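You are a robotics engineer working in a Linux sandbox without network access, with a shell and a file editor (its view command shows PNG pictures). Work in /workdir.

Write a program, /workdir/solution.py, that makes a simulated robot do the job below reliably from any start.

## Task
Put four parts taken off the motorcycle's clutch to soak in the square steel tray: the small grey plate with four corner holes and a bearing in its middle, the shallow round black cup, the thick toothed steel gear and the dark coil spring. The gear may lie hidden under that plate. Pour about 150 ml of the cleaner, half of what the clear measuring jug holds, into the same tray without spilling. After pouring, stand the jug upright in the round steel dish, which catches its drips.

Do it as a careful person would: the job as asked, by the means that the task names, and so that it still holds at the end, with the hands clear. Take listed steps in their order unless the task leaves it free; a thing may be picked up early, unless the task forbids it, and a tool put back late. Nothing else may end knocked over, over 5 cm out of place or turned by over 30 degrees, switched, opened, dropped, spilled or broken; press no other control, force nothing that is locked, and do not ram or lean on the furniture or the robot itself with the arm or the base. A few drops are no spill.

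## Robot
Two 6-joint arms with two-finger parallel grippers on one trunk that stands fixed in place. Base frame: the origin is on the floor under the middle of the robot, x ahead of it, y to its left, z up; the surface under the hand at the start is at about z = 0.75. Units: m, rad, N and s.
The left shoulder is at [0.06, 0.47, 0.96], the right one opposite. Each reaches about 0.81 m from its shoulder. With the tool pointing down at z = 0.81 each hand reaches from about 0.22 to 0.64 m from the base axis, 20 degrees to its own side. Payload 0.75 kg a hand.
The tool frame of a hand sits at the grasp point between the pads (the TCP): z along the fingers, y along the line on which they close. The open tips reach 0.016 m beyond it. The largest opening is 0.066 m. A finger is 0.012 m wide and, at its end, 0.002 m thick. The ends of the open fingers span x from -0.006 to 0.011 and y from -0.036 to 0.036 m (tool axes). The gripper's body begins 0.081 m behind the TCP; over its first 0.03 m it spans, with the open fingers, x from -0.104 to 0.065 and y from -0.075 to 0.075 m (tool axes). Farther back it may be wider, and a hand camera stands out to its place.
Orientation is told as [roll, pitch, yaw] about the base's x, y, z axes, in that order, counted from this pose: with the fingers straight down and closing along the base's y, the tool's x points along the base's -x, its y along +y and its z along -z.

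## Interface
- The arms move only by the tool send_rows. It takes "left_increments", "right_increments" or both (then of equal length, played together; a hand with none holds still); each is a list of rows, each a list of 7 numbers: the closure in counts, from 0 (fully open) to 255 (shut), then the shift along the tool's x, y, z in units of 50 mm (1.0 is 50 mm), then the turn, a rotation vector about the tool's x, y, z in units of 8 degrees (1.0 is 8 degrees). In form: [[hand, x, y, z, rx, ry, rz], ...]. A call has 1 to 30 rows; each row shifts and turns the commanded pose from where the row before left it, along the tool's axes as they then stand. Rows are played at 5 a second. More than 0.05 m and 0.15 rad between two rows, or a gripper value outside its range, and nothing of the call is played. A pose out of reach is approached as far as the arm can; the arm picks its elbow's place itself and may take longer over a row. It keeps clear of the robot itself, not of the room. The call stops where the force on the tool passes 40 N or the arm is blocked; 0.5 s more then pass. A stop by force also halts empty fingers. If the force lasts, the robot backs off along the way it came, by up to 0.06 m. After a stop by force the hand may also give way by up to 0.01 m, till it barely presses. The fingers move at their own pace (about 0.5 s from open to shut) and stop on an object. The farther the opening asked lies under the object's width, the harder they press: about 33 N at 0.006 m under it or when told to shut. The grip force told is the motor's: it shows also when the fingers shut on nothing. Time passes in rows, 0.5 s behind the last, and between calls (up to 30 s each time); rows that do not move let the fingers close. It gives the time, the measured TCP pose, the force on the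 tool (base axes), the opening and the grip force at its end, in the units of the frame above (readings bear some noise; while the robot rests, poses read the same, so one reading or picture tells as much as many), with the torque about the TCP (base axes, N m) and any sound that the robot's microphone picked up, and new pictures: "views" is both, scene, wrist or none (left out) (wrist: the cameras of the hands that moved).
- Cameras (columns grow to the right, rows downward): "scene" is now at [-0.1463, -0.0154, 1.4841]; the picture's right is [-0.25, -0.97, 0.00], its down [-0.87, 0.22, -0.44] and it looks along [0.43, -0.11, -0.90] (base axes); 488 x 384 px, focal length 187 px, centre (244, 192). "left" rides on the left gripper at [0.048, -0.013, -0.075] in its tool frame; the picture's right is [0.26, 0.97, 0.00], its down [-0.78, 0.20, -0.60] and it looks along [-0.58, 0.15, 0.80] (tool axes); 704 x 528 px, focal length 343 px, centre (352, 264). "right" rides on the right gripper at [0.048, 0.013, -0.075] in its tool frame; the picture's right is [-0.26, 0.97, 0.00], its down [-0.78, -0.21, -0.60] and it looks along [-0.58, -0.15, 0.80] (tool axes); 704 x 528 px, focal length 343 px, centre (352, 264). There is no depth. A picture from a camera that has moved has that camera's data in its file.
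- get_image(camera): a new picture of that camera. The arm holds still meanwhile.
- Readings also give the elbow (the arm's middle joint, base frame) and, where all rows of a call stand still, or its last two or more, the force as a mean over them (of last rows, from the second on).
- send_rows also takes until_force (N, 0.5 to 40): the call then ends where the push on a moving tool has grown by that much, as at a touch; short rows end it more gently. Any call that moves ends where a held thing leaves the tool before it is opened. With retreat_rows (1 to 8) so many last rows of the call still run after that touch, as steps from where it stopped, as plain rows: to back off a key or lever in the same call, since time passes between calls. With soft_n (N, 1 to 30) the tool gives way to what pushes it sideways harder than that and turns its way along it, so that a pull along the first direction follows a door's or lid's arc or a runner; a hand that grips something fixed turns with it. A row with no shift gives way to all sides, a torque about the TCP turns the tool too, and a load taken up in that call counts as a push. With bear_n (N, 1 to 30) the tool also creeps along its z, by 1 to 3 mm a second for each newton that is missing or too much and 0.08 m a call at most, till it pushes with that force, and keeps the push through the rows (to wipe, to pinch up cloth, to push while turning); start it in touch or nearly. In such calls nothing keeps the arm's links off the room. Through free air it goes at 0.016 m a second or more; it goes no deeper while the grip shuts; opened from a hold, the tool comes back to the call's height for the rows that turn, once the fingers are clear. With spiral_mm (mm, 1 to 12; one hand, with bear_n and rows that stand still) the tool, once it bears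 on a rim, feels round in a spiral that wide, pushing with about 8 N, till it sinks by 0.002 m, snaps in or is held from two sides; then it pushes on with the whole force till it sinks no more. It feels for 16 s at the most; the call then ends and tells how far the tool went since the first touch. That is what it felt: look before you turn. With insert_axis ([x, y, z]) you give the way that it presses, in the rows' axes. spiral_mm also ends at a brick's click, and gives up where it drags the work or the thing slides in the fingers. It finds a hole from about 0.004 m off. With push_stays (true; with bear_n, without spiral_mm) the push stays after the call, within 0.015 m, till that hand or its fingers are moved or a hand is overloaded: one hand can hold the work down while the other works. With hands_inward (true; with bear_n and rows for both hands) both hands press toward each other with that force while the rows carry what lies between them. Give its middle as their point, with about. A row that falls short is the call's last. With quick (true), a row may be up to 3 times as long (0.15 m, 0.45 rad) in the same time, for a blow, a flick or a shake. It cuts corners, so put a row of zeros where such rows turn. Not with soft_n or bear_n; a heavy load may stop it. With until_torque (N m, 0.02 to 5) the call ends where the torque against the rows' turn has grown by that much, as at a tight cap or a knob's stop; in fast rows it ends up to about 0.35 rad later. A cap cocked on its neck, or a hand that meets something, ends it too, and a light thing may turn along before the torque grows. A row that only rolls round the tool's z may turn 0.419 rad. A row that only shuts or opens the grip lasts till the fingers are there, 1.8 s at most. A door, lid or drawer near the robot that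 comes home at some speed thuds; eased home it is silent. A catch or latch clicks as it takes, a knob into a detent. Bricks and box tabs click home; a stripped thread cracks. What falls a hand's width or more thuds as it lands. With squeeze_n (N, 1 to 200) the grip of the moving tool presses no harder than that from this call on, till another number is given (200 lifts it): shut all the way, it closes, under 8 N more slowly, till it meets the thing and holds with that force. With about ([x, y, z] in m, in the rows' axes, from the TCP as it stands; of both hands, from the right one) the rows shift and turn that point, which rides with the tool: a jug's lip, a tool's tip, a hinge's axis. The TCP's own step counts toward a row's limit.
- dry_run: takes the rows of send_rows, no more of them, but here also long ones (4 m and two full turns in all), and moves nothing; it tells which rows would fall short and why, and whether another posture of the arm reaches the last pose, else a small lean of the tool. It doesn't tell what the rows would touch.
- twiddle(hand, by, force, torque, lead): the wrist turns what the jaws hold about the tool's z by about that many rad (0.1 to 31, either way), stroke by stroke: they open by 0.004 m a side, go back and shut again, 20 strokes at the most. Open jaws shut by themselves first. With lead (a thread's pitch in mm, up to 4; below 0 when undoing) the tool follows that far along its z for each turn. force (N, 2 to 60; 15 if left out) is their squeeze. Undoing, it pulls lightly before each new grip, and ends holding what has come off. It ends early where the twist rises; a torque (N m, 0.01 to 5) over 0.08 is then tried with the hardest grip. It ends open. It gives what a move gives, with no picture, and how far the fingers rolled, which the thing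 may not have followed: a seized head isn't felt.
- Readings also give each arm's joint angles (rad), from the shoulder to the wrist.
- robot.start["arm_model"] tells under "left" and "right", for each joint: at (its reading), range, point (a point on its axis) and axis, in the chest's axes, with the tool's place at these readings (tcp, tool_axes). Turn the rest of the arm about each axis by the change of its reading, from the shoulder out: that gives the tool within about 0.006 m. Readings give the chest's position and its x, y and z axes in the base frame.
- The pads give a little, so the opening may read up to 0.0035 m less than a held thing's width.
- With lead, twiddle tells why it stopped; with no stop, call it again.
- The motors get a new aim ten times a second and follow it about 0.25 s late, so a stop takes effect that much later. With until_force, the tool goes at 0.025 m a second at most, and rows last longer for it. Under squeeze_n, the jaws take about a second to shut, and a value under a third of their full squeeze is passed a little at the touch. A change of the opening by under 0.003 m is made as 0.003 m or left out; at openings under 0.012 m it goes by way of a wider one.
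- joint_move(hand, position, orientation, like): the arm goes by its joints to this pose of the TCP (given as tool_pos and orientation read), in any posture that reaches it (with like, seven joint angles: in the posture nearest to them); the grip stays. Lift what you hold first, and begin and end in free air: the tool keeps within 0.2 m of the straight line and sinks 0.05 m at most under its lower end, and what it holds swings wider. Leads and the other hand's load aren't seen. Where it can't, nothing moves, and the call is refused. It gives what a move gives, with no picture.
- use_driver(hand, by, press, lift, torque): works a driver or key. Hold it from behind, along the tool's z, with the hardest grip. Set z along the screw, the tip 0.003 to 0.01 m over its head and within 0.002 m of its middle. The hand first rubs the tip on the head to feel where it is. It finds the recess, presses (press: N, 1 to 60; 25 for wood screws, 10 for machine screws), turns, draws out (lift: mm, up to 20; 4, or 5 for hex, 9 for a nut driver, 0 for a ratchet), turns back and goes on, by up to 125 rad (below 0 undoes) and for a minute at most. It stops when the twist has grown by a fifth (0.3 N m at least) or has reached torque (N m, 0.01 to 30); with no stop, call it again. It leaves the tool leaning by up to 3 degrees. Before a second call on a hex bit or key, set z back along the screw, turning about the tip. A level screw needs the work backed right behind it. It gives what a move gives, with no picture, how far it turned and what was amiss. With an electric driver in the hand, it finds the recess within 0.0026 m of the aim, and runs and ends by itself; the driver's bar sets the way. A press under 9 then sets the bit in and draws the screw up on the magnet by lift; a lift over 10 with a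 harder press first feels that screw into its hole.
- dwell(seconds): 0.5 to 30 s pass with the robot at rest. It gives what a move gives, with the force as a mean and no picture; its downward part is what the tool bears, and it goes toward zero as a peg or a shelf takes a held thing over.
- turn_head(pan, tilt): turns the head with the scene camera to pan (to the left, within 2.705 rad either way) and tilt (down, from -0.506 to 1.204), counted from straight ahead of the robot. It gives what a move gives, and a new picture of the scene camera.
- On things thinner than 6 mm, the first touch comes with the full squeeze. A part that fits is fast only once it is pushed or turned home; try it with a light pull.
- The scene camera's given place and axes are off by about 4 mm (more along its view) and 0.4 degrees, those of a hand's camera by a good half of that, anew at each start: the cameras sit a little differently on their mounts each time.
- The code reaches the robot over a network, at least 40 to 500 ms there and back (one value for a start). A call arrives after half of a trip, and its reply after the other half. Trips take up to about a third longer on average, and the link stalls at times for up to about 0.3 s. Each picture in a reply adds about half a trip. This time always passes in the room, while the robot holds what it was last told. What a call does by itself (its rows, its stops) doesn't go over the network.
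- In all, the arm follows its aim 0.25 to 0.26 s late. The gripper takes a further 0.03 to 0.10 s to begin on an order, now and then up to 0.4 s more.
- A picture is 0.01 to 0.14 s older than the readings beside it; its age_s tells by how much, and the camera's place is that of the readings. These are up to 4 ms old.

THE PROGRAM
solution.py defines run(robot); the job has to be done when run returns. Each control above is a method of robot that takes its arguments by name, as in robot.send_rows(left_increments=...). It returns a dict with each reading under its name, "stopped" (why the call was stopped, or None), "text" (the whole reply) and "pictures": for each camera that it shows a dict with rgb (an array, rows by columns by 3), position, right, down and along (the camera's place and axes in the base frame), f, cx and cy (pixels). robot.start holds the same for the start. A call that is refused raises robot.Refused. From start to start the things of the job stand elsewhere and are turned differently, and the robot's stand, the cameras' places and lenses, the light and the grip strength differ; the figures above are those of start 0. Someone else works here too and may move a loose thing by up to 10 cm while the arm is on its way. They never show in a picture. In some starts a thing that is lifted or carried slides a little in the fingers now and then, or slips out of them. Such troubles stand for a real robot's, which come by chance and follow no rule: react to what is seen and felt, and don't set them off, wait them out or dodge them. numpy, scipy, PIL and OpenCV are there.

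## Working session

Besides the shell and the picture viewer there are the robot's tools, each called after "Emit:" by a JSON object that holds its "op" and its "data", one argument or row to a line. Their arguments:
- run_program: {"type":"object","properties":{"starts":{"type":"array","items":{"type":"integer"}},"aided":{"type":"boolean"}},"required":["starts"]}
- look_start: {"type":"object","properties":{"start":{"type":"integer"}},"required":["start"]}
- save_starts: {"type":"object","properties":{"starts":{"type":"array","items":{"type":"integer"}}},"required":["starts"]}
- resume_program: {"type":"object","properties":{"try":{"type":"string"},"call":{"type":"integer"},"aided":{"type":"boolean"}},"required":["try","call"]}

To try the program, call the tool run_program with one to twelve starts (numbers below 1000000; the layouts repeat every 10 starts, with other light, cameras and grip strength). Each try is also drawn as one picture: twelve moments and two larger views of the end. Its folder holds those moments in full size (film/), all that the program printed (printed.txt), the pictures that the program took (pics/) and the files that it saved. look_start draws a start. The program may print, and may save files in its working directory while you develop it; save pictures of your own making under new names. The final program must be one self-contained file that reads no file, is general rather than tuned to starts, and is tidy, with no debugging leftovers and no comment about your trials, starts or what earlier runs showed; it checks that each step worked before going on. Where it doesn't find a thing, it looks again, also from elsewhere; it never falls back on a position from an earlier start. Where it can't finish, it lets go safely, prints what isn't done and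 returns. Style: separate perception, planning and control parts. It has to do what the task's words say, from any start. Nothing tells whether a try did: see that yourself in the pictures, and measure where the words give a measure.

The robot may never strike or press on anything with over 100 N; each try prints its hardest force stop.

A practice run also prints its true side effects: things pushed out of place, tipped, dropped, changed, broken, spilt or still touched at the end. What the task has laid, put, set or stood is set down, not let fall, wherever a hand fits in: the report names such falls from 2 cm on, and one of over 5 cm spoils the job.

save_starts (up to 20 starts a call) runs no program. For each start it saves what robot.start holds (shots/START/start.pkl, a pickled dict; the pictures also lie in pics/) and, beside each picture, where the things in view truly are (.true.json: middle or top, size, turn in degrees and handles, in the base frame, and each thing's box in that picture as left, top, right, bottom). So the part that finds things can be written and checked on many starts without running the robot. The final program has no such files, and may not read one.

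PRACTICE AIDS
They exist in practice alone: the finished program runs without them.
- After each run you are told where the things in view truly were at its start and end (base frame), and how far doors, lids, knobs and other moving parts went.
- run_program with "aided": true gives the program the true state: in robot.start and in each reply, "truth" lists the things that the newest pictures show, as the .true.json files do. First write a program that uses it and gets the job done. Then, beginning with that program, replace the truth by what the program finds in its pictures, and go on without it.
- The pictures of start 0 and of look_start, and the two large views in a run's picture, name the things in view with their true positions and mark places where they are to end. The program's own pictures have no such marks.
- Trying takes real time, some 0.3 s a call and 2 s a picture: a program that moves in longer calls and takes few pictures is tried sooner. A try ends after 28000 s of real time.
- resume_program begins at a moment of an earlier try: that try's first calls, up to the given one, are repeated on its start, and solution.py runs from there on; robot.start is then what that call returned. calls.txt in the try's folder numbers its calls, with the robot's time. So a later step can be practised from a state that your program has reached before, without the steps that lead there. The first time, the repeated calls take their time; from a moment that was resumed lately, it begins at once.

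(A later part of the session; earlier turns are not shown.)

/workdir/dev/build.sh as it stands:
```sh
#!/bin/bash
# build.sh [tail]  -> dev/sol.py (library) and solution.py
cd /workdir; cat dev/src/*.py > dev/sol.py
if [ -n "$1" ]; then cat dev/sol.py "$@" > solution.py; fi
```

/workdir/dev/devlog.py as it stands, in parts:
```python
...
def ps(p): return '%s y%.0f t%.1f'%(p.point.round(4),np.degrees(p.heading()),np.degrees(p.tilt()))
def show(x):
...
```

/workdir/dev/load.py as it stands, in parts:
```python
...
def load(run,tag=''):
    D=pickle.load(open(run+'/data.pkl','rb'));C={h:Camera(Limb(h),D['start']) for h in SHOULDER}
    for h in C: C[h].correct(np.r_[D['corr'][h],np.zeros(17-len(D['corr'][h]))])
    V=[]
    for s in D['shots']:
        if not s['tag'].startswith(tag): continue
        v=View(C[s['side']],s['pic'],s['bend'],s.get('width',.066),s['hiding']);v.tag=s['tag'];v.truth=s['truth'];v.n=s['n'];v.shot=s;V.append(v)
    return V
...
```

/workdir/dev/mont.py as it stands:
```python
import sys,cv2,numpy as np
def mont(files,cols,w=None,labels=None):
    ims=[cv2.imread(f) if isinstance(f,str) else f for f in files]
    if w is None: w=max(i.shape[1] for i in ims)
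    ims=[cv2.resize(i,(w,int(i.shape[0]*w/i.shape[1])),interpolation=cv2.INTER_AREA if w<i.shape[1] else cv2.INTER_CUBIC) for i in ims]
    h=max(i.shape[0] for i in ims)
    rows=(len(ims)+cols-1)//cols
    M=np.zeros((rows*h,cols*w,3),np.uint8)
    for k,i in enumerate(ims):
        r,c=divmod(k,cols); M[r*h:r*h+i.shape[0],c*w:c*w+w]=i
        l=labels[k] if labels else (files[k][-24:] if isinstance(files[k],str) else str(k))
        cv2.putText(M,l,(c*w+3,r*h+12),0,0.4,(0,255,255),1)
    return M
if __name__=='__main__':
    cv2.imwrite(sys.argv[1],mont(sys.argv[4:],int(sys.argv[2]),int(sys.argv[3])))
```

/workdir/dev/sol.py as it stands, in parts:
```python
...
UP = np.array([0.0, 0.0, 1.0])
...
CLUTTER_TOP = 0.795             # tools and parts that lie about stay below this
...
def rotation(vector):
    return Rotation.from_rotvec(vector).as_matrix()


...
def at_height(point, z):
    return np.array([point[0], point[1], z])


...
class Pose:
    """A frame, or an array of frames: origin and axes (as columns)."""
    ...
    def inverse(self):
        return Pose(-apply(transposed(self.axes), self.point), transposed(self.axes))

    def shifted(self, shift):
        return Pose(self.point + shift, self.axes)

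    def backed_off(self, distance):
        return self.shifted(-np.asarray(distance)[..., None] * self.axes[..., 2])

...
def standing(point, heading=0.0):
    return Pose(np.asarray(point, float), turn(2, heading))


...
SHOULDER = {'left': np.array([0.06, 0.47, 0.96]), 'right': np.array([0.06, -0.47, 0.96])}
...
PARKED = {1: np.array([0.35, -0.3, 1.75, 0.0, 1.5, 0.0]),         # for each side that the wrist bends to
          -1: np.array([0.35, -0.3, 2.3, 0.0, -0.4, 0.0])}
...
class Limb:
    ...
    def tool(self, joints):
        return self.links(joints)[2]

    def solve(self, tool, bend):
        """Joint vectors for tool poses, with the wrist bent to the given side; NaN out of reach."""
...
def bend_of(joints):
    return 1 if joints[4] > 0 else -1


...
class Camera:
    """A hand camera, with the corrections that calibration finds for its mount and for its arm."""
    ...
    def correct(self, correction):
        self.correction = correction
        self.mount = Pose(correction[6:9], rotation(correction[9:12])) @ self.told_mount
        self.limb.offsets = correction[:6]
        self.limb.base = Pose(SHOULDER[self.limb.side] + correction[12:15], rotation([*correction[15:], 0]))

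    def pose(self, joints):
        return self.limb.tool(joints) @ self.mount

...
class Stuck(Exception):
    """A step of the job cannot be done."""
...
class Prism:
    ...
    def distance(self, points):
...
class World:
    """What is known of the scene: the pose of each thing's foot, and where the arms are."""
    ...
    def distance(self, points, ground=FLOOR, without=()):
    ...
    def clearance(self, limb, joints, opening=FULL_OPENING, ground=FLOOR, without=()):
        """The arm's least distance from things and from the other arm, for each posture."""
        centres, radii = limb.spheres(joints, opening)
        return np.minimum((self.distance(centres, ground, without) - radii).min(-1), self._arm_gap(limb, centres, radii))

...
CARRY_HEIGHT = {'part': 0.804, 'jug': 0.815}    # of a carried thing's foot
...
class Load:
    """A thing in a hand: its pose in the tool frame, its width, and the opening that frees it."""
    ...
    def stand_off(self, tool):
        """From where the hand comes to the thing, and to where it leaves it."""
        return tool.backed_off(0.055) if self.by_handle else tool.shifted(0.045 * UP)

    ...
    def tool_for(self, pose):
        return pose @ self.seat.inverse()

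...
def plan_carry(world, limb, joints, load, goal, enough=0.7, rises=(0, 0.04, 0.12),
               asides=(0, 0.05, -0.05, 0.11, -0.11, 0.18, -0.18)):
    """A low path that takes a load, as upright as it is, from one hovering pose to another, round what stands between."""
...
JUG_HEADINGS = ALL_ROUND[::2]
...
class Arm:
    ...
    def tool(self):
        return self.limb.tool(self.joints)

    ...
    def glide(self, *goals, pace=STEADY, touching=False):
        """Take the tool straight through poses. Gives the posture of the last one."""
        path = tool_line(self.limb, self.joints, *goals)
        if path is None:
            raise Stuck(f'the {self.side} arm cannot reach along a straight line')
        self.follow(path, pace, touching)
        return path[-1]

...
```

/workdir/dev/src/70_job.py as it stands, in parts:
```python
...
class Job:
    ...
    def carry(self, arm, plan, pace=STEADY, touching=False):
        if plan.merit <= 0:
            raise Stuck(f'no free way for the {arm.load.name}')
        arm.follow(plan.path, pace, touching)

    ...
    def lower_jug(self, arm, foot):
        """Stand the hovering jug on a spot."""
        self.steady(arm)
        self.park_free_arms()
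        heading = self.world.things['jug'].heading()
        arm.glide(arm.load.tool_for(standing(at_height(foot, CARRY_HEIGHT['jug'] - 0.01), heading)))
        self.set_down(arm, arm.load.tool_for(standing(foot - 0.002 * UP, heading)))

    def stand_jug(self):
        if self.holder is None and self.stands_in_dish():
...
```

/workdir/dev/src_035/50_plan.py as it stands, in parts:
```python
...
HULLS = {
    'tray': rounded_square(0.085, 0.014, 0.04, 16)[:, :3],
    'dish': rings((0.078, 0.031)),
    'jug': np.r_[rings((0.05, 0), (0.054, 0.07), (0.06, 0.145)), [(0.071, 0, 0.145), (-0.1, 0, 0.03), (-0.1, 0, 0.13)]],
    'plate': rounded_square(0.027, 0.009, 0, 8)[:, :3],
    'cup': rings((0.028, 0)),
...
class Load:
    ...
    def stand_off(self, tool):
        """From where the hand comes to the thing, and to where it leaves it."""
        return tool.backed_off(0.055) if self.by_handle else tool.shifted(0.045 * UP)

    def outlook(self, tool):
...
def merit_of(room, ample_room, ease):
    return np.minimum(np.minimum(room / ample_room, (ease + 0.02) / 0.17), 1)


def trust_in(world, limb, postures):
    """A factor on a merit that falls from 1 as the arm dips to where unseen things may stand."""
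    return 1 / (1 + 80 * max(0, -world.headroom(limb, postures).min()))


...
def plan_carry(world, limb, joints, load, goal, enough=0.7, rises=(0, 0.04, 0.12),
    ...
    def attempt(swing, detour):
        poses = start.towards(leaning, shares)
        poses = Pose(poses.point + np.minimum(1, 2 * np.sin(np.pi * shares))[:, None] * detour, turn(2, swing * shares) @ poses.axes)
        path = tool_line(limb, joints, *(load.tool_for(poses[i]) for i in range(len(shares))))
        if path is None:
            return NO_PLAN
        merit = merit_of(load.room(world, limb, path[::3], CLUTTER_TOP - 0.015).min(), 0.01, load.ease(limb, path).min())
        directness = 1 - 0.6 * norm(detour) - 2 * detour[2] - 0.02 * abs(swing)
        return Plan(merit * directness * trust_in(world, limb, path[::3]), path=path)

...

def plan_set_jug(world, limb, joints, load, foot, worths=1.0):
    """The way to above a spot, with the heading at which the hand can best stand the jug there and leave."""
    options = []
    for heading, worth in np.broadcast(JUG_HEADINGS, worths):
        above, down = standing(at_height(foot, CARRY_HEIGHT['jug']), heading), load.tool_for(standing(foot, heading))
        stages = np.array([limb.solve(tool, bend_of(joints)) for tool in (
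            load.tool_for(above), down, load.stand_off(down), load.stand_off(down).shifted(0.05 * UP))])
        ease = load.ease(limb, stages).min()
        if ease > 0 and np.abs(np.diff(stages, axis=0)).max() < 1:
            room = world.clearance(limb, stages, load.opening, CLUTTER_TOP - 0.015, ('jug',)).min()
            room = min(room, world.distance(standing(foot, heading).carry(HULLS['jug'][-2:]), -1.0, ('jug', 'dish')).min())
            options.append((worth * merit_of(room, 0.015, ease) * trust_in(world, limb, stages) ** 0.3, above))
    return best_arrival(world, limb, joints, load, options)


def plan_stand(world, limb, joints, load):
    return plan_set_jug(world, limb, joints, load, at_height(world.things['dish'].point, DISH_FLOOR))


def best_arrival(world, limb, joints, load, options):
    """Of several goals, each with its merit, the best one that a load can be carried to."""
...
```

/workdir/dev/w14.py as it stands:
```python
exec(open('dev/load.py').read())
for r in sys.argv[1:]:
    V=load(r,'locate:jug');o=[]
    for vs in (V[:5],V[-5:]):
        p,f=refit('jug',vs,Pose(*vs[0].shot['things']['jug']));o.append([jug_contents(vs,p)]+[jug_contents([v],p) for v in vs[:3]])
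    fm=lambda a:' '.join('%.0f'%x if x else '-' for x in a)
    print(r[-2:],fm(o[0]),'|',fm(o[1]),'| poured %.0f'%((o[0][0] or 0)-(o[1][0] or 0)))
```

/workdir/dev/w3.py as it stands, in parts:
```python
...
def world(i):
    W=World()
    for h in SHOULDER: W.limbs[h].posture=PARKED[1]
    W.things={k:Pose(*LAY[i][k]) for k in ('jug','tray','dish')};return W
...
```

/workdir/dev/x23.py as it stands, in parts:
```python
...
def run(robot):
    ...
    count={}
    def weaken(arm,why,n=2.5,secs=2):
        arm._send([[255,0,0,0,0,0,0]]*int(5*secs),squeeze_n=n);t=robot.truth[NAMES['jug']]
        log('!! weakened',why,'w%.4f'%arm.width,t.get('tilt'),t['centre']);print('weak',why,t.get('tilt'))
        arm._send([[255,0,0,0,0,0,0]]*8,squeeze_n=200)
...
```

```bash
cd /workdir; cat > dev/w25.py <<'EOF'
exec(open('dev/load.py').read())
def world_at(run,k=-1):
    D=pickle.load(open(run+'/data.pkl','rb'));W=World()
    for h in SHOULDER:
        C=Camera(W.limbs[h],D['start']);C.correct(np.r_[D['corr'][h],np.zeros(17-len(D['corr'][h]))])
    s=D['shots'][k]
    for h in SHOULDER: W.limbs[h].posture=s['postures'][h];W.limbs[h].opening=.066
    W.things={n:Pose(*p) for n,p in s['things'].items()}
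    return W,D
if __name__=='__main__':
  for run,side,foot in (('runs/036_start7','right',(.392,-.068,.75)),('runs/036_start12','left',(.30,-.03,.75))):
    W,D=world_at(run);limb=W.limbs[side];W.limbs['left' if side=='right' else 'right'].posture=PARKED[1]
    seat=limb.tool(limb.posture).inverse()@W.things['jug'];load=Load('jug',seat,.0095,.03,True);foot=np.array(foot)
    print(run,limb.posture,'roll',np.degrees(np.arcsin(-seat.axes[0,2])),'rel',seat.inverse().point,seat.inverse().axes.round(2).tolist())
    for heading in JUG_HEADINGS:
        above, down = standing(at_height(foot, CARRY_HEIGHT['jug']), heading), load.tool_for(standing(foot, heading))
        stages = np.array([limb.solve(tool, bend_of(limb.posture)) for tool in (load.tool_for(above), down, load.stand_off(down), load.stand_off(down).shifted(0.05 * UP))])
        ease=load.ease(limb,stages)
        if ease[:2].min()>-.1: print('%4.0f'%np.degrees(heading),ease.round(2),W.clearance(limb,stages,.03,.78,('jug',)).round(3),W.clearance(limb,stages,.03,.75,('jug',)).min().round(3),'%.2f'%plan_carry(W,limb,limb.posture,load,above).merit)
EOF
timeout 300 python3 dev/w25.py
```

```text
runs/036_start7 [ 1.0474  0.5456  2.1518 -2.145   1.5796  2.3268] roll 63.29728136235476 rel [-0.0908 -0.0099  0.1237] [[-0.39, 0.92, 0.07], [-0.22, -0.02, -0.98], [-0.89, -0.4, 0.21]]
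  40 [-0.05 -0.03 -0.11 -0.13] [ 0.021 -0.029 -0.057 -0.007] -0.057 -0.09
  50 [0.09 0.11 0.03 0.02] [ 0.02  -0.039 -0.057 -0.007] -0.057 0.66
  60 [0.22 0.22 0.16 0.15] [ 0.02  -0.043 -0.057 -0.007] -0.057 0.99
  70 [0.31 0.29 0.25 0.25] [ 0.02  -0.04  -0.057 -0.007] -0.057 0.99
  80 [0.34 0.31 0.3  0.33] [ 0.021 -0.03  -0.057 -0.007] -0.057 1.00
  90 [0.35 0.32 0.33 0.37] [ 0.025 -0.015 -0.057 -0.007] -0.057 1.00
 100 [0.35 0.32 0.3  0.37] [ 0.036  0.006 -0.046 -0.007] -0.046 1.00
 110 [0.34 0.31 0.27 0.31] [ 0.054  0.01  -0.017  0.001] -0.017 0.99
 120 [0.05 0.05 0.09 0.09] [ 0.075  0.01  -0.002  0.027] 0.017 0.42
 130 [-0.09 -0.09 -0.07 -0.07] [ 0.075  0.01  -0.002  0.048] 0.028 -inf
 140 [0.13 0.16 0.22 0.19] [ 0.075  0.01  -0.002  0.048] 0.028 -inf
 150 [-0.    0.07  0.13  0.07] [ 0.075  0.01  -0.002  0.048] 0.028 -inf
 170 [-0.01 -0.1  -0.15 -0.09] [ 0.075  0.01  -0.002  0.048] 0.012 -inf
 180 [0.12 0.06 0.02 0.08] [ 0.074  0.009 -0.004  0.046] -0.004 -inf
 190 [ 0.08 -0.   -0.01  0.11] [ 0.073  0.008 -0.002  0.048] 0.004 -inf
runs/036_start12 [ 0.2372  0.8949  1.3595 -1.5609 -1.7852 -0.0691] roll 32.21736978225542 rel [-0.0776  0.0183  0.1318] [[-0.78, -0.57, 0.27], [0.33, -0.02, 0.94], [-0.53, 0.82, 0.2]]
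 170 [0.05 0.01 0.01 0.09] [ 0.074  0.009 -0.003  0.047] 0.027 -0.00
 180 [0.1  0.08 0.13 0.15] [ 0.074  0.009 -0.003  0.047] 0.014 0.01
 190 [0.14 0.12 0.19 0.21] [ 0.074  0.009 -0.003  0.047] -0.002 0.01
 200 [0.18 0.16 0.25 0.26] [ 0.074  0.009 -0.003  0.047] 0.01 0.02
 210 [0.22 0.19 0.27 0.31] [ 0.074  0.009 -0.003  0.047] 0.012 0.03
 220 [0.25 0.22 0.21 0.32] [ 0.074  0.009 -0.003  0.047] 0.007 0.03
 230 [0.27 0.24 0.16 0.27] [ 0.061  0.009 -0.003  0.021] -0.001 0.04
 240 [0.28 0.25 0.13 0.24] [ 0.039 -0.004 -0.042  0.003] -0.042 0.04
 250 [0.29 0.26 0.14 0.23] [ 0.03  -0.034 -0.047  0.003] -0.047 0.05
 260 [0.29 0.24 0.14 0.21] [ 0.029 -0.036 -0.047  0.003] -0.047 0.05
 270 [0.27 0.21 0.13 0.17] [ 0.029 -0.036 -0.047 -0.007] -0.047 0.06
 280 [0.18 0.14 0.08 0.09] [ 0.029 -0.036 -0.047 -0.008] -0.047 0.06
 290 [ 0.07  0.06 -0.01 -0.01] [ 0.029 -0.036 -0.047 -0.008] -0.047 0.06
 300 [-0.05 -0.05 -0.12 -0.13] [ 0.025 -0.036 -0.047 -0.008] -0.047 -inf
```

```bash
cd /workdir; cat > /tmp/e.py <<'EOF'
def sub(p,a,b):
    s=open(p).read();assert s.count(a)==1,(s.count(a),a);open(p,'w').write(s.replace(a,b))
P='dev/src/50_plan.py';J='dev/src/70_job.py'
sub(P,'''        """From where the hand comes to the thing, and to where it leaves it."""
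        return tool.backed_off(0.055) if self.by_handle else tool.shifted(0.045 * UP)
''','''        """From where the hand comes to the thing, and to where it leaves it: never from lower down."""
        if not self.by_handle:
            return tool.shifted(0.045 * UP)
        fingers = tool.axes[:, 2]
        return Pose(tool.point, rotation(max(0, fingers[2]) * np.cross(UP, fingers)) @ tool.axes).backed_off(0.055)
''')
sub(P,'''        merit = merit_of(load.room(world, limb, path[::3], CLUTTER_TOP - 0.015).min(), 0.01, load.ease(limb, path).min())
''','''        room, ease = load.room(world, limb, path[::3], CLUTTER_TOP - 0.015), load.ease(limb, path)
        merit = merit_of(least_onward(room, 0.002), 0.01, least_onward(ease, 0.02))
''')
sub(P,'''def trust_in(''','''def least_onward(margins, wanted):
    """The least margin along a path, with an allowance for getting out of a tight start."""
    return (margins + max(0, wanted - margins[0]) * np.clip(np.linspace(2, -2, len(margins)), 0, 1)).min()


def trust_in(''')
s=open(P).read()
old=s[s.index('def plan_set_jug('):s.index('def plan_stand(')]
sub(P,old,'''def standing_merit(world, limb, joints, load, pose):
    """How well the hand could lower the jug to a pose and leave it there."""
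    down = load.tool_for(pose)
    above, clear = down.shifted((CARRY_HEIGHT['jug'] - pose.point[2]) * UP), load.stand_off(down)
    stages = np.array([limb.solve(tool, bend_of(joints)) for tool in (above, down, clear, clear.shifted(0.05 * UP))])
    ease = load.ease(limb, stages).min()
    if ease < -0.02 or np.abs(np.diff(stages, axis=0)).max() > 1:
        return -np.inf
    room = world.clearance(limb, stages, load.opening, CLUTTER_TOP - 0.015, ('jug',)).min()
    room = min(room, world.distance(pose.carry(HULLS['jug'][-2:]), -1.0, ('jug', 'dish')).min())
    return merit_of(room, 0.015, ease) * trust_in(world, limb, stages) ** 0.3


def plan_set_jug(world, limb, joints, load, foot, worths=1.0):
    """The way to above a spot, with the heading at which the hand can best stand the jug there and leave."""
    options = [(worth * (standing_merit(world, limb, joints, load, standing(foot, heading)) - 0.1),
                standing(at_height(foot, CARRY_HEIGHT['jug']), heading)) for heading, worth in np.broadcast(JUG_HEADINGS, worths)]
    return best_arrival(world, limb, joints, load, options)


''')
sub(J,'''        heading = self.world.things['jug'].heading()
        arm.glide(arm.load.tool_for(standing(at_height(foot, CARRY_HEIGHT['jug'] - 0.01), heading)))
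''','''        heading = self.world.things['jug'].heading()
        if standing_merit(self.world, arm.limb, arm.joints, arm.load, standing(foot, heading)) < -0.1:
            raise Stuck('the jug has slid in the fingers')
        arm.glide(arm.load.tool_for(standing(at_height(foot, CARRY_HEIGHT['jug'] - 0.01), heading)))
''')
EOF
python3 /tmp/e.py; grep -n "RUNS\|def \|for " dev/w22.py | head -20; cat dev/w22.py | head -40
```

```text
2:for i in map(int,sys.argv[1:]):
4:    for p in (0,.13,.26,.39):
exec(open('dev/w3.py').read().split("if __name__")[0])
for i in map(int,sys.argv[1:]):
    W=world(i);l=W.limbs['right']
    for p in (0,.13,.26,.39):
        a=plan_jug_grip(W,l,(),(p,),2);b=plan_jug_grip(W,l,(plan_pour,plan_stand),(p,),2)
        print(i,p,'%.2f'%a.merit,show(b),chain(W,l,b,(plan_pour,plan_stand)) if b.merit>0 else '')
```

```bash
cd /workdir; cat > /tmp/e.py <<'EOF'
def sub(p,a,b):
    s=open(p).read();assert s.count(a)==1,(s.count(a),a);open(p,'w').write(s.replace(a,b))
P='dev/src/50_plan.py';J='dev/src/70_job.py'
sub(P,'''    options = [(worth * (standing_merit(world, limb, joints, load, standing(foot, heading)) - 0.1),
                standing(at_height(foot, CARRY_HEIGHT['jug']), heading)) for heading, worth in np.broadcast(JUG_HEADINGS, worths)]
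''','''    above = at_height(foot, CARRY_HEIGHT['jug'])
    options = [(worth * standing_merit(world, limb, joints, load, standing(foot, heading)), standing(above, heading))
               for heading, worth in np.broadcast(JUG_HEADINGS, worths)]
''')
sub(P,"if ease < -0.02 or","if ease < -0.04 or")
sub(J,"standing(foot, heading)) < -0.1:","standing(foot, heading)) < -0.3:")
EOF
python3 /tmp/e.py; dev/build.sh; cat > dev/w26.py <<'EOF'
exec(open('dev/w25.py').read().split("if __name__")[0])
for run,side,foot in (('runs/036_start7','right',(.392,-.068,.75)),('runs/036_start12','left',(.30,-.03,.75))):
    W,D=world_at(run);limb=W.limbs[side];W.limbs['left' if side=='right' else 'right'].posture=PARKED[1]
    seat=limb.tool(limb.posture).inverse()@W.things['jug'];load=Load('jug',seat,.0095,.03,True);foot=np.array(foot)
    p=plan_set_jug(W,limb,limb.posture,load,foot);print(show(p),ps(p.tool@seat) if p.tool else '')
EOF
timeout 300 python3 dev/w26.py; cat dev/w3.py
```

```text
Plan(0.37 [ 0.446 -0.142  0.939] h34 l1.78) [ 0.392 -0.068  0.815] y120 t0.0
Plan(0.28 [ 0.378 -0.048  0.947] h-106 l1.77) [ 0.3   -0.03   0.815] y-180 t0.0
exec(open('dev/load.py').read())
LAY=pickle.load(open('dev/layouts.pkl','rb'))
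def world(i):
    W=World()
    for h in SHOULDER: W.limbs[h].posture=PARKED[1]
    W.things={k:Pose(*LAY[i][k]) for k in ('jug','tray','dish')};return W
def chain(W,l,plan,steps):
    q=l.solve(plan.tool.shifted(.065*UP),plan.bend);o=[]
    for s in steps:
        p=s(W,l,q,plan.load)
        if p.merit<=0: o.append('none');break
        q=p.path[-1];g=p.tool@p.load.seat
        m=l.moment(l.solve(p.load.tool_for(tipped(g,np.linspace(0,1.25,6))),plan.bend),.43,p.load.seat.carry(.045*UP[None])[0]).max() if s is plan_pour else 0
        o.append('%.2f y%.0f off%.0f M%.2f wrist%s'%(p.merit,np.degrees(g.heading()),1e3*norm((g.carry((LIP+[.025,0,0])[None])[0]-W.things['tray'].point)[:2]) if m else 0,m,l.links(q)[1].round(2)))
    return o
if __name__=='__main__':
  for i in map(int,sys.argv[1:]):
    W=world(i)
    for h,steps in (('right',(plan_pour,plan_stand)),('left',(plan_pour,plan_stand)),('left',(plan_pour,))):
        t=time.time();p=plan_jug_grip(W,W.limbs[h],steps);t=time.time()-t
        print(i,h,len(steps),'%.0fs'%t,show(p),*((p.bend,'jugx%.2f'%p.load.seat.point[0],chain(W,W.limbs[h],p,steps)) if p.merit>0 else ()))
        if p.merit>.25: break
```

```bash
cd /workdir; sed -i 's/n=2.5,secs=2/n=3.2,secs=2/' dev/x23.py; dev/build.sh dev/devlog.py dev/x23.py; grep -n "FREE meas\|shut\|!!" runs/036_start2/log.txt runs/036_start6/log.txt | cut -c1-190; python3 dev/w14.py runs/036_start2 runs/036_start6 2>&1 | tail -5
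```

```text
runs/036_start2/log.txt:25:   shut 71 right e [-0.8 -0.2 -0.2] w0.0027 F 33.2
runs/036_start2/log.txt:39:   shut 99 left e [ 1.1 -1.2 -0.9] w0.0105 F 32.9
runs/036_start2/log.txt:45:!! weakened steady1 w0.0154 35 [0.338, -0.017, 0.864]
runs/036_start2/log.txt:70:   shut 138 left e [-2.7  0.4 -5.4] w0.0000 F 25.3
runs/036_start2/log.txt:84:   shut 181 left e [0.7 0.  0.8] w0.0092 F 32.6
runs/036_start2/log.txt:124:!! weakened pour_portion1 w0.0130 16 [0.427, 0.205, 0.876]
runs/036_start2/log.txt:329:   shut 487 left e [-1.8 -0.8 -3.5] w0.0000 F 25.7
runs/036_start2/log.txt:343:   shut 529 right e [0.6 1.3 1.5] w0.0092 F 33.1
runs/036_start2/log.txt:368:   shut 559 right e [-0.7 -0.  -7.9] w0.0000 F 25.9
runs/036_start6/log.txt:22:   shut 74 right e [0.6 0.9 0.4] w0.0095 F 32.8
runs/036_start6/log.txt:36:!! weakened measure1 w0.0084 3 [0.369, 0.082, 0.88]
runs/036_start6/log.txt:87:!! weakened stand_jug1 w0.0098 4 [0.375, 0.083, 0.887]
runs/036_start6/log.txt:105:   shut 176 right e [-0.8  1.  -0.7] w0.0000 F 26.3
t2 296 296 310 296 | 144 142 144 145 | poured 151
t6 298 300 296 306 | 162 162 162 166 | poured 135
```

Emit:
{"op": "run_program", "data": {
  "starts": [5,7,12,3,9,14],
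  "aided": true
}}

```text
start 5: the program ran to its end; ended at 928 s after 348 calls; force stops 0; side effects: none; picture: runs/037_start5/film.png
truly, at the start (base frame, m): clutch lifter plate middle [0.582, 0.066, 0.774], turned -112.0 degrees; steel soaking tray middle [0.321, 0.247, 0.77], turned 104.0 degrees; oil spinner cup middle [0.535, 0.044, 0.76], turned -90.0 degrees; primary drive gear middle [0.589, 0.079, 0.76], turned -90.0 degrees; used clutch spring middle [0.522, 0.2, 0.759], turned -90.0 degrees; measuring jug middle [0.281, 0.028, 0.822], turned 144.0 degrees; steel bolt dish middle [0.486, -0.257, 0.766], turned 138.0 degrees; wire brush middle [0.215, -0.27, 0.77], turned 88.0 degrees; blue plastic scraper middle [0.324, -0.244, 0.761], turned 85.0 degrees; socket extension bar middle [0.594, 0.252, 0.763], turned -90.0 degrees; small nut middle [0.554, 0.393, 0.752], turned -80.0 degrees; low round stool middle [0.516, 0.553, 0.833], turned -90.0 degrees
truly, at the end (base frame, m): clutch lifter plate middle [0.582, 0.066, 0.774], turned -112.0 degrees; steel soaking tray middle [0.321, 0.247, 0.77], turned 104.0 degrees; oil spinner cup middle [0.535, 0.044, 0.76], turned -90.0 degrees; used clutch spring middle [0.522, 0.2, 0.759], turned -90.0 degrees; measuring jug middle [0.485, -0.266, 0.826], turned -92.0 degrees; steel bolt dish middle [0.486, -0.257, 0.766], turned 138.0 degrees; blue plastic scraper middle [0.324, -0.244, 0.761], turned 85.0 degrees; low round stool middle [0.516, 0.553, 0.833], turned -90.0 degrees; wire brush middle [0.215, -0.27, 0.77], turned 88.0 degrees; new friction plate middle [0.465, -0.498, 0.76], turned -57.0 degrees; new friction plate middle [0.465, -0.497, 0.757], turned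 -68.0 degrees; new friction plate middle [0.465, -0.496, 0.754], turned -79.0 degrees; new friction plate middle [0.465, -0.495, 0.751], turned -90.0 degrees; oily grey rag middle [0.24, -0.55, 0.758], its own corners [[0.301, -0.473, 0.751], [0.335, -0.562, 0.751], [0.211, -0.656, 0.751], [0.151, -0.539, 0.749]], 72% lying open
mode 1
weak measure1 17
pour : the jug hangs askew
weak stand_jug1 18
True True

start 7: the program ran to its end; ended at 891 s after 421 calls; force stops 0; side effects: spilled 22 ml or g; something was spilt; picture: runs/037_start7/film.png
truly, at the start (base frame, m): clutch lifter plate middle [0.632, 0.066, 0.774], turned -112.0 degrees; steel soaking tray middle [0.381, 0.102, 0.77], turned 5.0 degrees; oil spinner cup middle [0.585, 0.044, 0.76], turned -90.0 degrees; primary drive gear middle [0.639, 0.079, 0.76], turned -90.0 degrees; used clutch spring middle [0.572, 0.2, 0.759], turned -90.0 degrees; measuring jug middle [0.389, -0.1, 0.822], turned -90.0 degrees; steel bolt dish middle [0.564, -0.308, 0.766], turned -176.0 degrees; wire brush middle [0.265, -0.27, 0.77], turned 88.0 degrees; blue plastic scraper middle [0.374, -0.244, 0.761], turned 85.0 degrees; black side panel middle [0.653, 0.051, 0.762], turned -90.0 degrees; clutch flange bolt middle [0.667, 0.034, 0.757], turned 75.0 degrees; clutch flange bolt middle [0.683, 0.045, 0.757], turned 64.0 degrees; socket extension bar middle [0.644, 0.253, 0.763], turned -90.0 degrees; small washer middle [0.683, -0.225, 0.751], turned -90.0 degrees; clutch flange bolt middle [0.686, 0.057, 0.757], turned 61.0 degrees
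truly, at the end (base frame, m): clutch lifter plate middle [0.632, 0.066, 0.774], turned -112.0 degrees; steel soaking tray middle [0.381, 0.102, 0.77], turned 5.0 degrees; oil spinner cup middle [0.585, 0.044, 0.76], turned -90.0 degrees; primary drive gear middle [0.639, 0.079, 0.76], turned -90.0 degrees; measuring jug middle [0.56, -0.315, 0.826], turned -121.0 degrees; steel bolt dish middle [0.564, -0.308, 0.766], turned -176.0 degrees; blue plastic scraper middle [0.374, -0.244, 0.761], turned 85.0 degrees; wire brush middle [0.265, -0.27, 0.77], turned 88.0 degrees; low round stool middle [0.565, 0.553, 0.833], turned -90.0 degrees; oily grey rag middle [0.29, -0.55, 0.758], its own corners [[0.351, -0.473, 0.751], [0.386, -0.562, 0.751], [0.261, -0.656, 0.751], [0.201, -0.539, 0.749]], 72% lying open; new friction plate middle [0.515, -0.498, 0.76], turned -57.0 degrees; new friction plate middle [0.515, -0.497, 0.757], turned -68.0 degrees; new friction plate middle [0.515, -0.496, 0.754], turned -79.0 degrees; new friction plate middle [0.515, -0.495, 0.751], turned -90.0 degrees
mode 0
weak steady1 59
pour : stopped in row 1 (right hand): the held thing left the tool; the commanded pose is now the measured one
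weak pour_portion1 29
pour : the jug hangs askew
True True

start 12: the program ran to its end; ended at 809 s after 371 calls; force stops 0; side effects: none; picture: runs/037_start12/film.png
truly, at the start (base frame, m): clutch lifter plate middle [0.582, 0.066, 0.774], turned -112.0 degrees; steel soaking tray middle [0.312, 0.25, 0.77], turned -4.0 degrees; oil spinner cup middle [0.535, 0.044, 0.76], turned -90.0 degrees; primary drive gear middle [0.589, 0.079, 0.76], turned -90.0 degrees; used clutch spring middle [0.522, 0.2, 0.759], turned -90.0 degrees; measuring jug middle [0.288, -0.021, 0.822], turned 101.0 degrees; steel bolt dish middle [0.513, -0.224, 0.766], turned 91.0 degrees; small nut middle [0.554, 0.393, 0.752], turned -80.0 degrees; low round stool middle [0.516, 0.553, 0.833], turned -90.0 degrees; socket extension bar middle [0.594, 0.252, 0.763], turned -90.0 degrees; wire brush middle [0.215, -0.27, 0.77], turned 88.0 degrees; blue plastic scraper middle [0.324, -0.244, 0.761], turned 85.0 degrees; short steel bar middle [0.656, 0.206, 0.755], turned -90.0 degrees; black side panel middle [0.603, 0.051, 0.762], turned -90.0 degrees; steel socket middle [0.631, 0.122, 0.764], turned -163.0 degrees; clutch flange bolt middle [0.617, 0.034, 0.757], turned 75.0 degrees
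truly, at the end (base frame, m): clutch lifter plate middle [0.582, 0.066, 0.774], turned -112.0 degrees; steel soaking tray middle [0.312, 0.25, 0.77], turned -4.0 degrees; oil spinner cup middle [0.535, 0.044, 0.76], turned -90.0 degrees; primary drive gear middle [0.589, 0.079, 0.76], turned -90.0 degrees; used clutch spring middle [0.522, 0.2, 0.759], turned -90.0 degrees; measuring jug middle [0.515, -0.234, 0.826], turned -81.0 degrees; steel bolt dish middle [0.513, -0.224, 0.766], turned 91.0 degrees; blue plastic scraper middle [0.324, -0.244, 0.761], turned 85.0 degrees; wire brush middle [0.215, -0.27, 0.77], turned 88.0 degrees; low round stool middle [0.516, 0.553, 0.833], turned -90.0 degrees; new friction plate middle [0.465, -0.498, 0.76], turned -57.0 degrees; new friction plate middle [0.465, -0.497, 0.757], turned -68.0 degrees; new friction plate middle [0.465, -0.496, 0.754], turned -79.0 degrees; new friction plate middle [0.465, -0.495, 0.751], turned -90.0 degrees; oily grey rag middle [0.24, -0.55, 0.758], its own corners [[0.301, -0.473, 0.751], [0.335, -0.562, 0.751], [0.211, -0.656, 0.751], [0.151, -0.539, 0.749]], 72% lying open
mode 0
weak steady1 32
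weak pour_portion1 1
True True

start 3: the program ran to its end; ended at 423 s after 195 calls; force stops 0; side effects: none; picture: runs/037_start3/film.png
truly, at the start (base frame, m): clutch lifter plate middle [0.632, 0.066, 0.774], turned -112.0 degrees; steel soaking tray middle [0.34, 0.181, 0.77], turned -103.0 degrees; oil spinner cup middle [0.585, 0.044, 0.76], turned -90.0 degrees; primary drive gear middle [0.639, 0.079, 0.76], turned -90.0 degrees; used clutch spring middle [0.572, 0.2, 0.759], turned -90.0 degrees; measuring jug middle [0.389, -0.1, 0.822], turned -90.0 degrees; steel bolt dish middle [0.54, -0.17, 0.766], turned -90.0 degrees; wire brush middle [0.265, -0.27, 0.77], turned 88.0 degrees; blue plastic scraper middle [0.374, -0.244, 0.761], turned 85.0 degrees
truly, at the end (base frame, m): clutch lifter plate middle [0.632, 0.066, 0.774], turned -112.0 degrees; steel soaking tray middle [0.34, 0.181, 0.77], turned -103.0 degrees; oil spinner cup middle [0.585, 0.044, 0.76], turned -90.0 degrees; primary drive gear middle [0.639, 0.079, 0.76], turned -90.0 degrees; measuring jug middle [0.54, -0.182, 0.826], turned -91.0 degrees; steel bolt dish middle [0.54, -0.17, 0.766], turned -90.0 degrees; blue plastic scraper middle [0.374, -0.244, 0.761], turned 85.0 degrees; wire brush middle [0.265, -0.27, 0.77], turned 88.0 degrees; oily grey rag middle [0.29, -0.55, 0.758], its own corners [[0.351, -0.473, 0.751], [0.385, -0.562, 0.751], [0.261, -0.656, 0.751], [0.201, -0.539, 0.749]], 72% lying open; low round stool middle [0.566, 0.553, 0.833], turned -90.0 degrees; new friction plate middle [0.515, -0.498, 0.76], turned -57.0 degrees; new friction plate middle [0.515, -0.497, 0.757], turned -68.0 degrees; new friction plate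 middle [0.515, -0.496, 0.754], turned -79.0 degrees; new friction plate middle [0.515, -0.495, 0.751], turned -90.0 degrees
mode 0
weak steady1 7
weak pour_portion1 1
True True

start 9: the program ran to its end; ended at 1052 s after 445 calls; force stops 0; side effects: none; picture: runs/037_start9/film.png
truly, at the start (base frame, m): clutch lifter plate middle [0.582, 0.066, 0.774], turned -112.0 degrees; steel soaking tray middle [0.29, 0.216, 0.77], turned -169.0 degrees; oil spinner cup middle [0.535, 0.044, 0.76], turned -90.0 degrees; primary drive gear middle [0.589, 0.079, 0.76], turned -90.0 degrees; used clutch spring middle [0.522, 0.2, 0.759], turned -90.0 degrees; measuring jug middle [0.339, -0.1, 0.822], turned -90.0 degrees; steel bolt dish middle [0.518, -0.242, 0.766], turned 85.0 degrees; wire brush middle [0.215, -0.27, 0.77], turned 88.0 degrees; blue plastic scraper middle [0.324, -0.244, 0.761], turned 85.0 degrees; socket extension bar middle [0.594, 0.252, 0.763], turned -90.0 degrees; black side panel middle [0.603, 0.051, 0.762], turned -90.0 degrees; steel socket middle [0.631, 0.122, 0.764], turned -163.0 degrees; clutch flange bolt middle [0.617, 0.034, 0.757], turned 75.0 degrees; clutch flange bolt middle [0.636, 0.071, 0.758], turned 56.0 degrees
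truly, at the end (base frame, m): clutch lifter plate middle [0.582, 0.066, 0.774], turned -112.0 degrees; steel soaking tray middle [0.29, 0.216, 0.77], turned -169.0 degrees; oil spinner cup middle [0.535, 0.044, 0.76], turned -90.0 degrees; primary drive gear middle [0.589, 0.079, 0.76], turned -90.0 degrees; measuring jug middle [0.523, -0.254, 0.826], turned -89.0 degrees; steel bolt dish middle [0.518, -0.242, 0.766], turned 85.0 degrees; blue plastic scraper middle [0.324, -0.244, 0.761], turned 85.0 degrees; wire brush middle [0.215, -0.27, 0.77], turned 88.0 degrees; new friction plate middle [0.465, -0.498, 0.76], turned -57.0 degrees; low round stool middle [0.516, 0.553, 0.833], turned -90.0 degrees; new friction plate middle [0.465, -0.497, 0.757], turned -68.0 degrees; new friction plate middle [0.465, -0.496, 0.754], turned -79.0 degrees; new friction plate middle [0.465, -0.495, 0.751], turned -90.0 degrees; oily grey rag middle [0.24, -0.55, 0.758], its own corners [[0.301, -0.473, 0.751], [0.335, -0.562, 0.751], [0.211, -0.656, 0.751], [0.151, -0.539, 0.749]], 72% lying open
mode 0
weak steady1 32
weak pour_portion1 28
pour : the jug hangs askew
True True

start 14: the program ran to its end; ended at 481 s after 206 calls; force stops 0; side effects: none; picture: runs/037_start14/film.png
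truly, at the start (base frame, m): clutch lifter plate middle [0.582, 0.016, 0.774], turned -112.0 degrees; steel soaking tray middle [0.305, 0.057, 0.77], turned -170.0 degrees; oil spinner cup middle [0.535, -0.006, 0.76], turned -90.0 degrees; primary drive gear middle [0.589, 0.029, 0.76], turned -90.0 degrees; used clutch spring middle [0.522, 0.15, 0.759], turned -90.0 degrees; measuring jug middle [0.339, -0.15, 0.822], turned -90.0 degrees; steel bolt dish middle [0.49, -0.22, 0.766], turned -90.0 degrees; socket extension bar middle [0.594, 0.202, 0.763], turned -90.0 degrees; wire brush middle [0.215, -0.32, 0.77], turned 88.0 degrees; blue plastic scraper middle [0.324, -0.294, 0.761], turned 85.0 degrees; small nut middle [0.554, 0.343, 0.752], turned -80.0 degrees; steel socket middle [0.631, 0.072, 0.764], turned -163.0 degrees; black side panel middle [0.603, 0.001, 0.762], turned -90.0 degrees; short steel bar middle [0.656, 0.156, 0.755], turned -90.0 degrees; clutch flange bolt middle [0.636, 0.021, 0.758], turned 56.0 degrees; clutch flange bolt middle [0.617, -0.016, 0.757], turned 75.0 degrees
truly, at the end (base frame, m): clutch lifter plate middle [0.582, 0.016, 0.774], turned -112.0 degrees; steel soaking tray middle [0.305, 0.057, 0.77], turned -170.0 degrees; oil spinner cup middle [0.535, -0.006, 0.76], turned -90.0 degrees; primary drive gear middle [0.589, 0.029, 0.76], turned -90.0 degrees; used clutch spring middle [0.522, 0.15, 0.759], turned -90.0 degrees; measuring jug middle [0.488, -0.233, 0.826], turned -101.0 degrees; steel bolt dish middle [0.49, -0.22, 0.766], turned -90.0 degrees; blue plastic scraper middle [0.324, -0.294, 0.761], turned 85.0 degrees; low round stool middle [0.516, 0.503, 0.833], turned -90.0 degrees; wire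 brush middle [0.215, -0.32, 0.77], turned 88.0 degrees; new friction plate middle [0.465, -0.548, 0.76], turned -57.0 degrees; new friction plate middle [0.465, -0.547, 0.757], turned -68.0 degrees; new friction plate middle [0.465, -0.546, 0.754], turned -79.0 degrees; new friction plate middle [0.465, -0.545, 0.751], turned -90.0 degrees; oily grey rag middle [0.24, -0.6, 0.758], its own corners [[0.301, -0.523, 0.751], [0.335, -0.612, 0.751], [0.211, -0.706, 0.751], [0.151, -0.589, 0.749]], 72% lying open
mode 1
weak measure1 1
weak stand_jug1 4
True True
```

```bash
cd /workdir; cat dev/pl; cat dev/w14.py; dev/pl runs/036_start6 runs/036_start2 runs/037_*; timeout 500 python3 dev/w14.py runs/037_* 2>&1 | tail -6; grep -h "FREE meas" runs/037*/log.txt | cut -c1-150
```

```text
#!/bin/bash
for d in "$@"; do echo -n "${d##*start}: "; grep -E "jug_contents|tipped|slid|pour_portion|hand_over|turn_jug" $d/log.txt | sed -E 's/.*jug_contents.*= *([0-9]+|None).*/\1/; s/.*tipped.* t([0-9.]+) true ([0-9.a-zA-Z]+).*/[t\1]/; s/.*slid.*= *(\w+).*/slid:\1/; s/.*pour_portion.*/P/; s/.*hand_over.*/HAND/; s/.*turn_jug.*/TURN/' | tr '\n' ' '; echo; done
exec(open('dev/load.py').read())
for r in sys.argv[1:]:
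    V=load(r,'locate:jug');o=[]
    for vs in (V[:5],V[-5:]):
        p,f=refit('jug',vs,Pose(*vs[0].shot['things']['jug']));o.append([jug_contents(vs,p)]+[jug_contents([v],p) for v in vs[:3]])
    fm=lambda a:' '.join('%.0f'%x if x else '-' for x in a)
    print(r[-2:],fm(o[0]),'|',fm(o[1]),'| poured %.0f'%((o[0][0] or 0)-(o[1][0] or 0)))
6: 297 296 294 292 P [t64.6] 198 205 slid:False P [t68.1] 152 152 159 
2: 295 TURN 293 None 293 TURN 294 300 294 300 297 P [t65.0] P None None 259 257 P [t65.1] 200 194 slid:False P [t68.1] 181 178 slid:False P [t69.9] 157 159 slid:True P [t66.6] 167 156 159 slid:False P [t67.4] 160 156 slid:False P [t68.2] 152 142 141 TURN 137 154 145 140 
12: 293 TURN 293 None 292 TURN 294 300 300 297 294 P [t65.3] P 184 190 slid:False P [t67.7] 152 151 TURN 154 162 151 149 
14: 316 298 291 294 P [t64.7] 199 198 slid:False P [t67.5] 161 156 slid:False P [t68.3] 152 150 140 
3: 300 294 303 291 291 P [t65.0] P 199 197 slid:False P [t68.4] 150 146 146 
5: 300 291 None None 285 289 P [t65.1] 192 196 slid:False P [t68.3] None 133 143 135 TURN None 142 TURN 143 132 132 
7: 300 None 280 TURN 269 274 274 284 274 274 P [t66.0] P None None 191 TURN 190 187 192 193 190 P [t65.9] 187 186 slid:True P [t66.1] 177 174 slid:False P [t69.5] 139 132 131 125 
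9: 295 None 298 TURN 292 290 301 299 296 P [t64.7] P None None 203 TURN 195 194 193 202 194 193 P [t65.0] 197 183 185 slid:False P [t67.3] 160 148 149 146 152 
12 294 306 296 296 | 158 155 154 161 | poured 136
14 317 318 317 316 | 148 145 151 143 | poured 168
t3 301 303 299 305 | 159 159 156 160 | poured 142
t5 301 299 300 300 | 135 138 122 135 | poured 166
t7 301 295 284 311 | 131 133 133 122 | poured 169
t9 296 294 296 299 | 147 153 158 144 | poured 148
   ~FREE measuring jug @71-72 [0.288, -0.021, 0.822] -> [0.284, -0.023, 0.823] y 105.0 t 1 [[0.35, 0.37, 1.11], [0.34, -0.06, 0.88]]
   ~FREE measuring jug @218-219 [0.285, 0.027, 0.823] -> [0.287, 0.024, 0.823] y 139.0 t 0 [[0.21, 0.06, 0.9], [0.34, -0.36, 1.1]]
   ~FREE measuring jug @106-107 [0.397, -0.096, 0.822] -> [0.394, -0.099, 0.822] y -74.0 t 0 [[0.34, 0.37, 1.1], [0.41, -0.2, 0.9]]
   ~FREE measuring jug @239-240 [0.396, -0.097, 0.823] -> [0.397, -0.092, 0.822] y -72.0 t 0 [[0.34, 0.37, 1.1], [0.45, -0.18, 0.9]]
```

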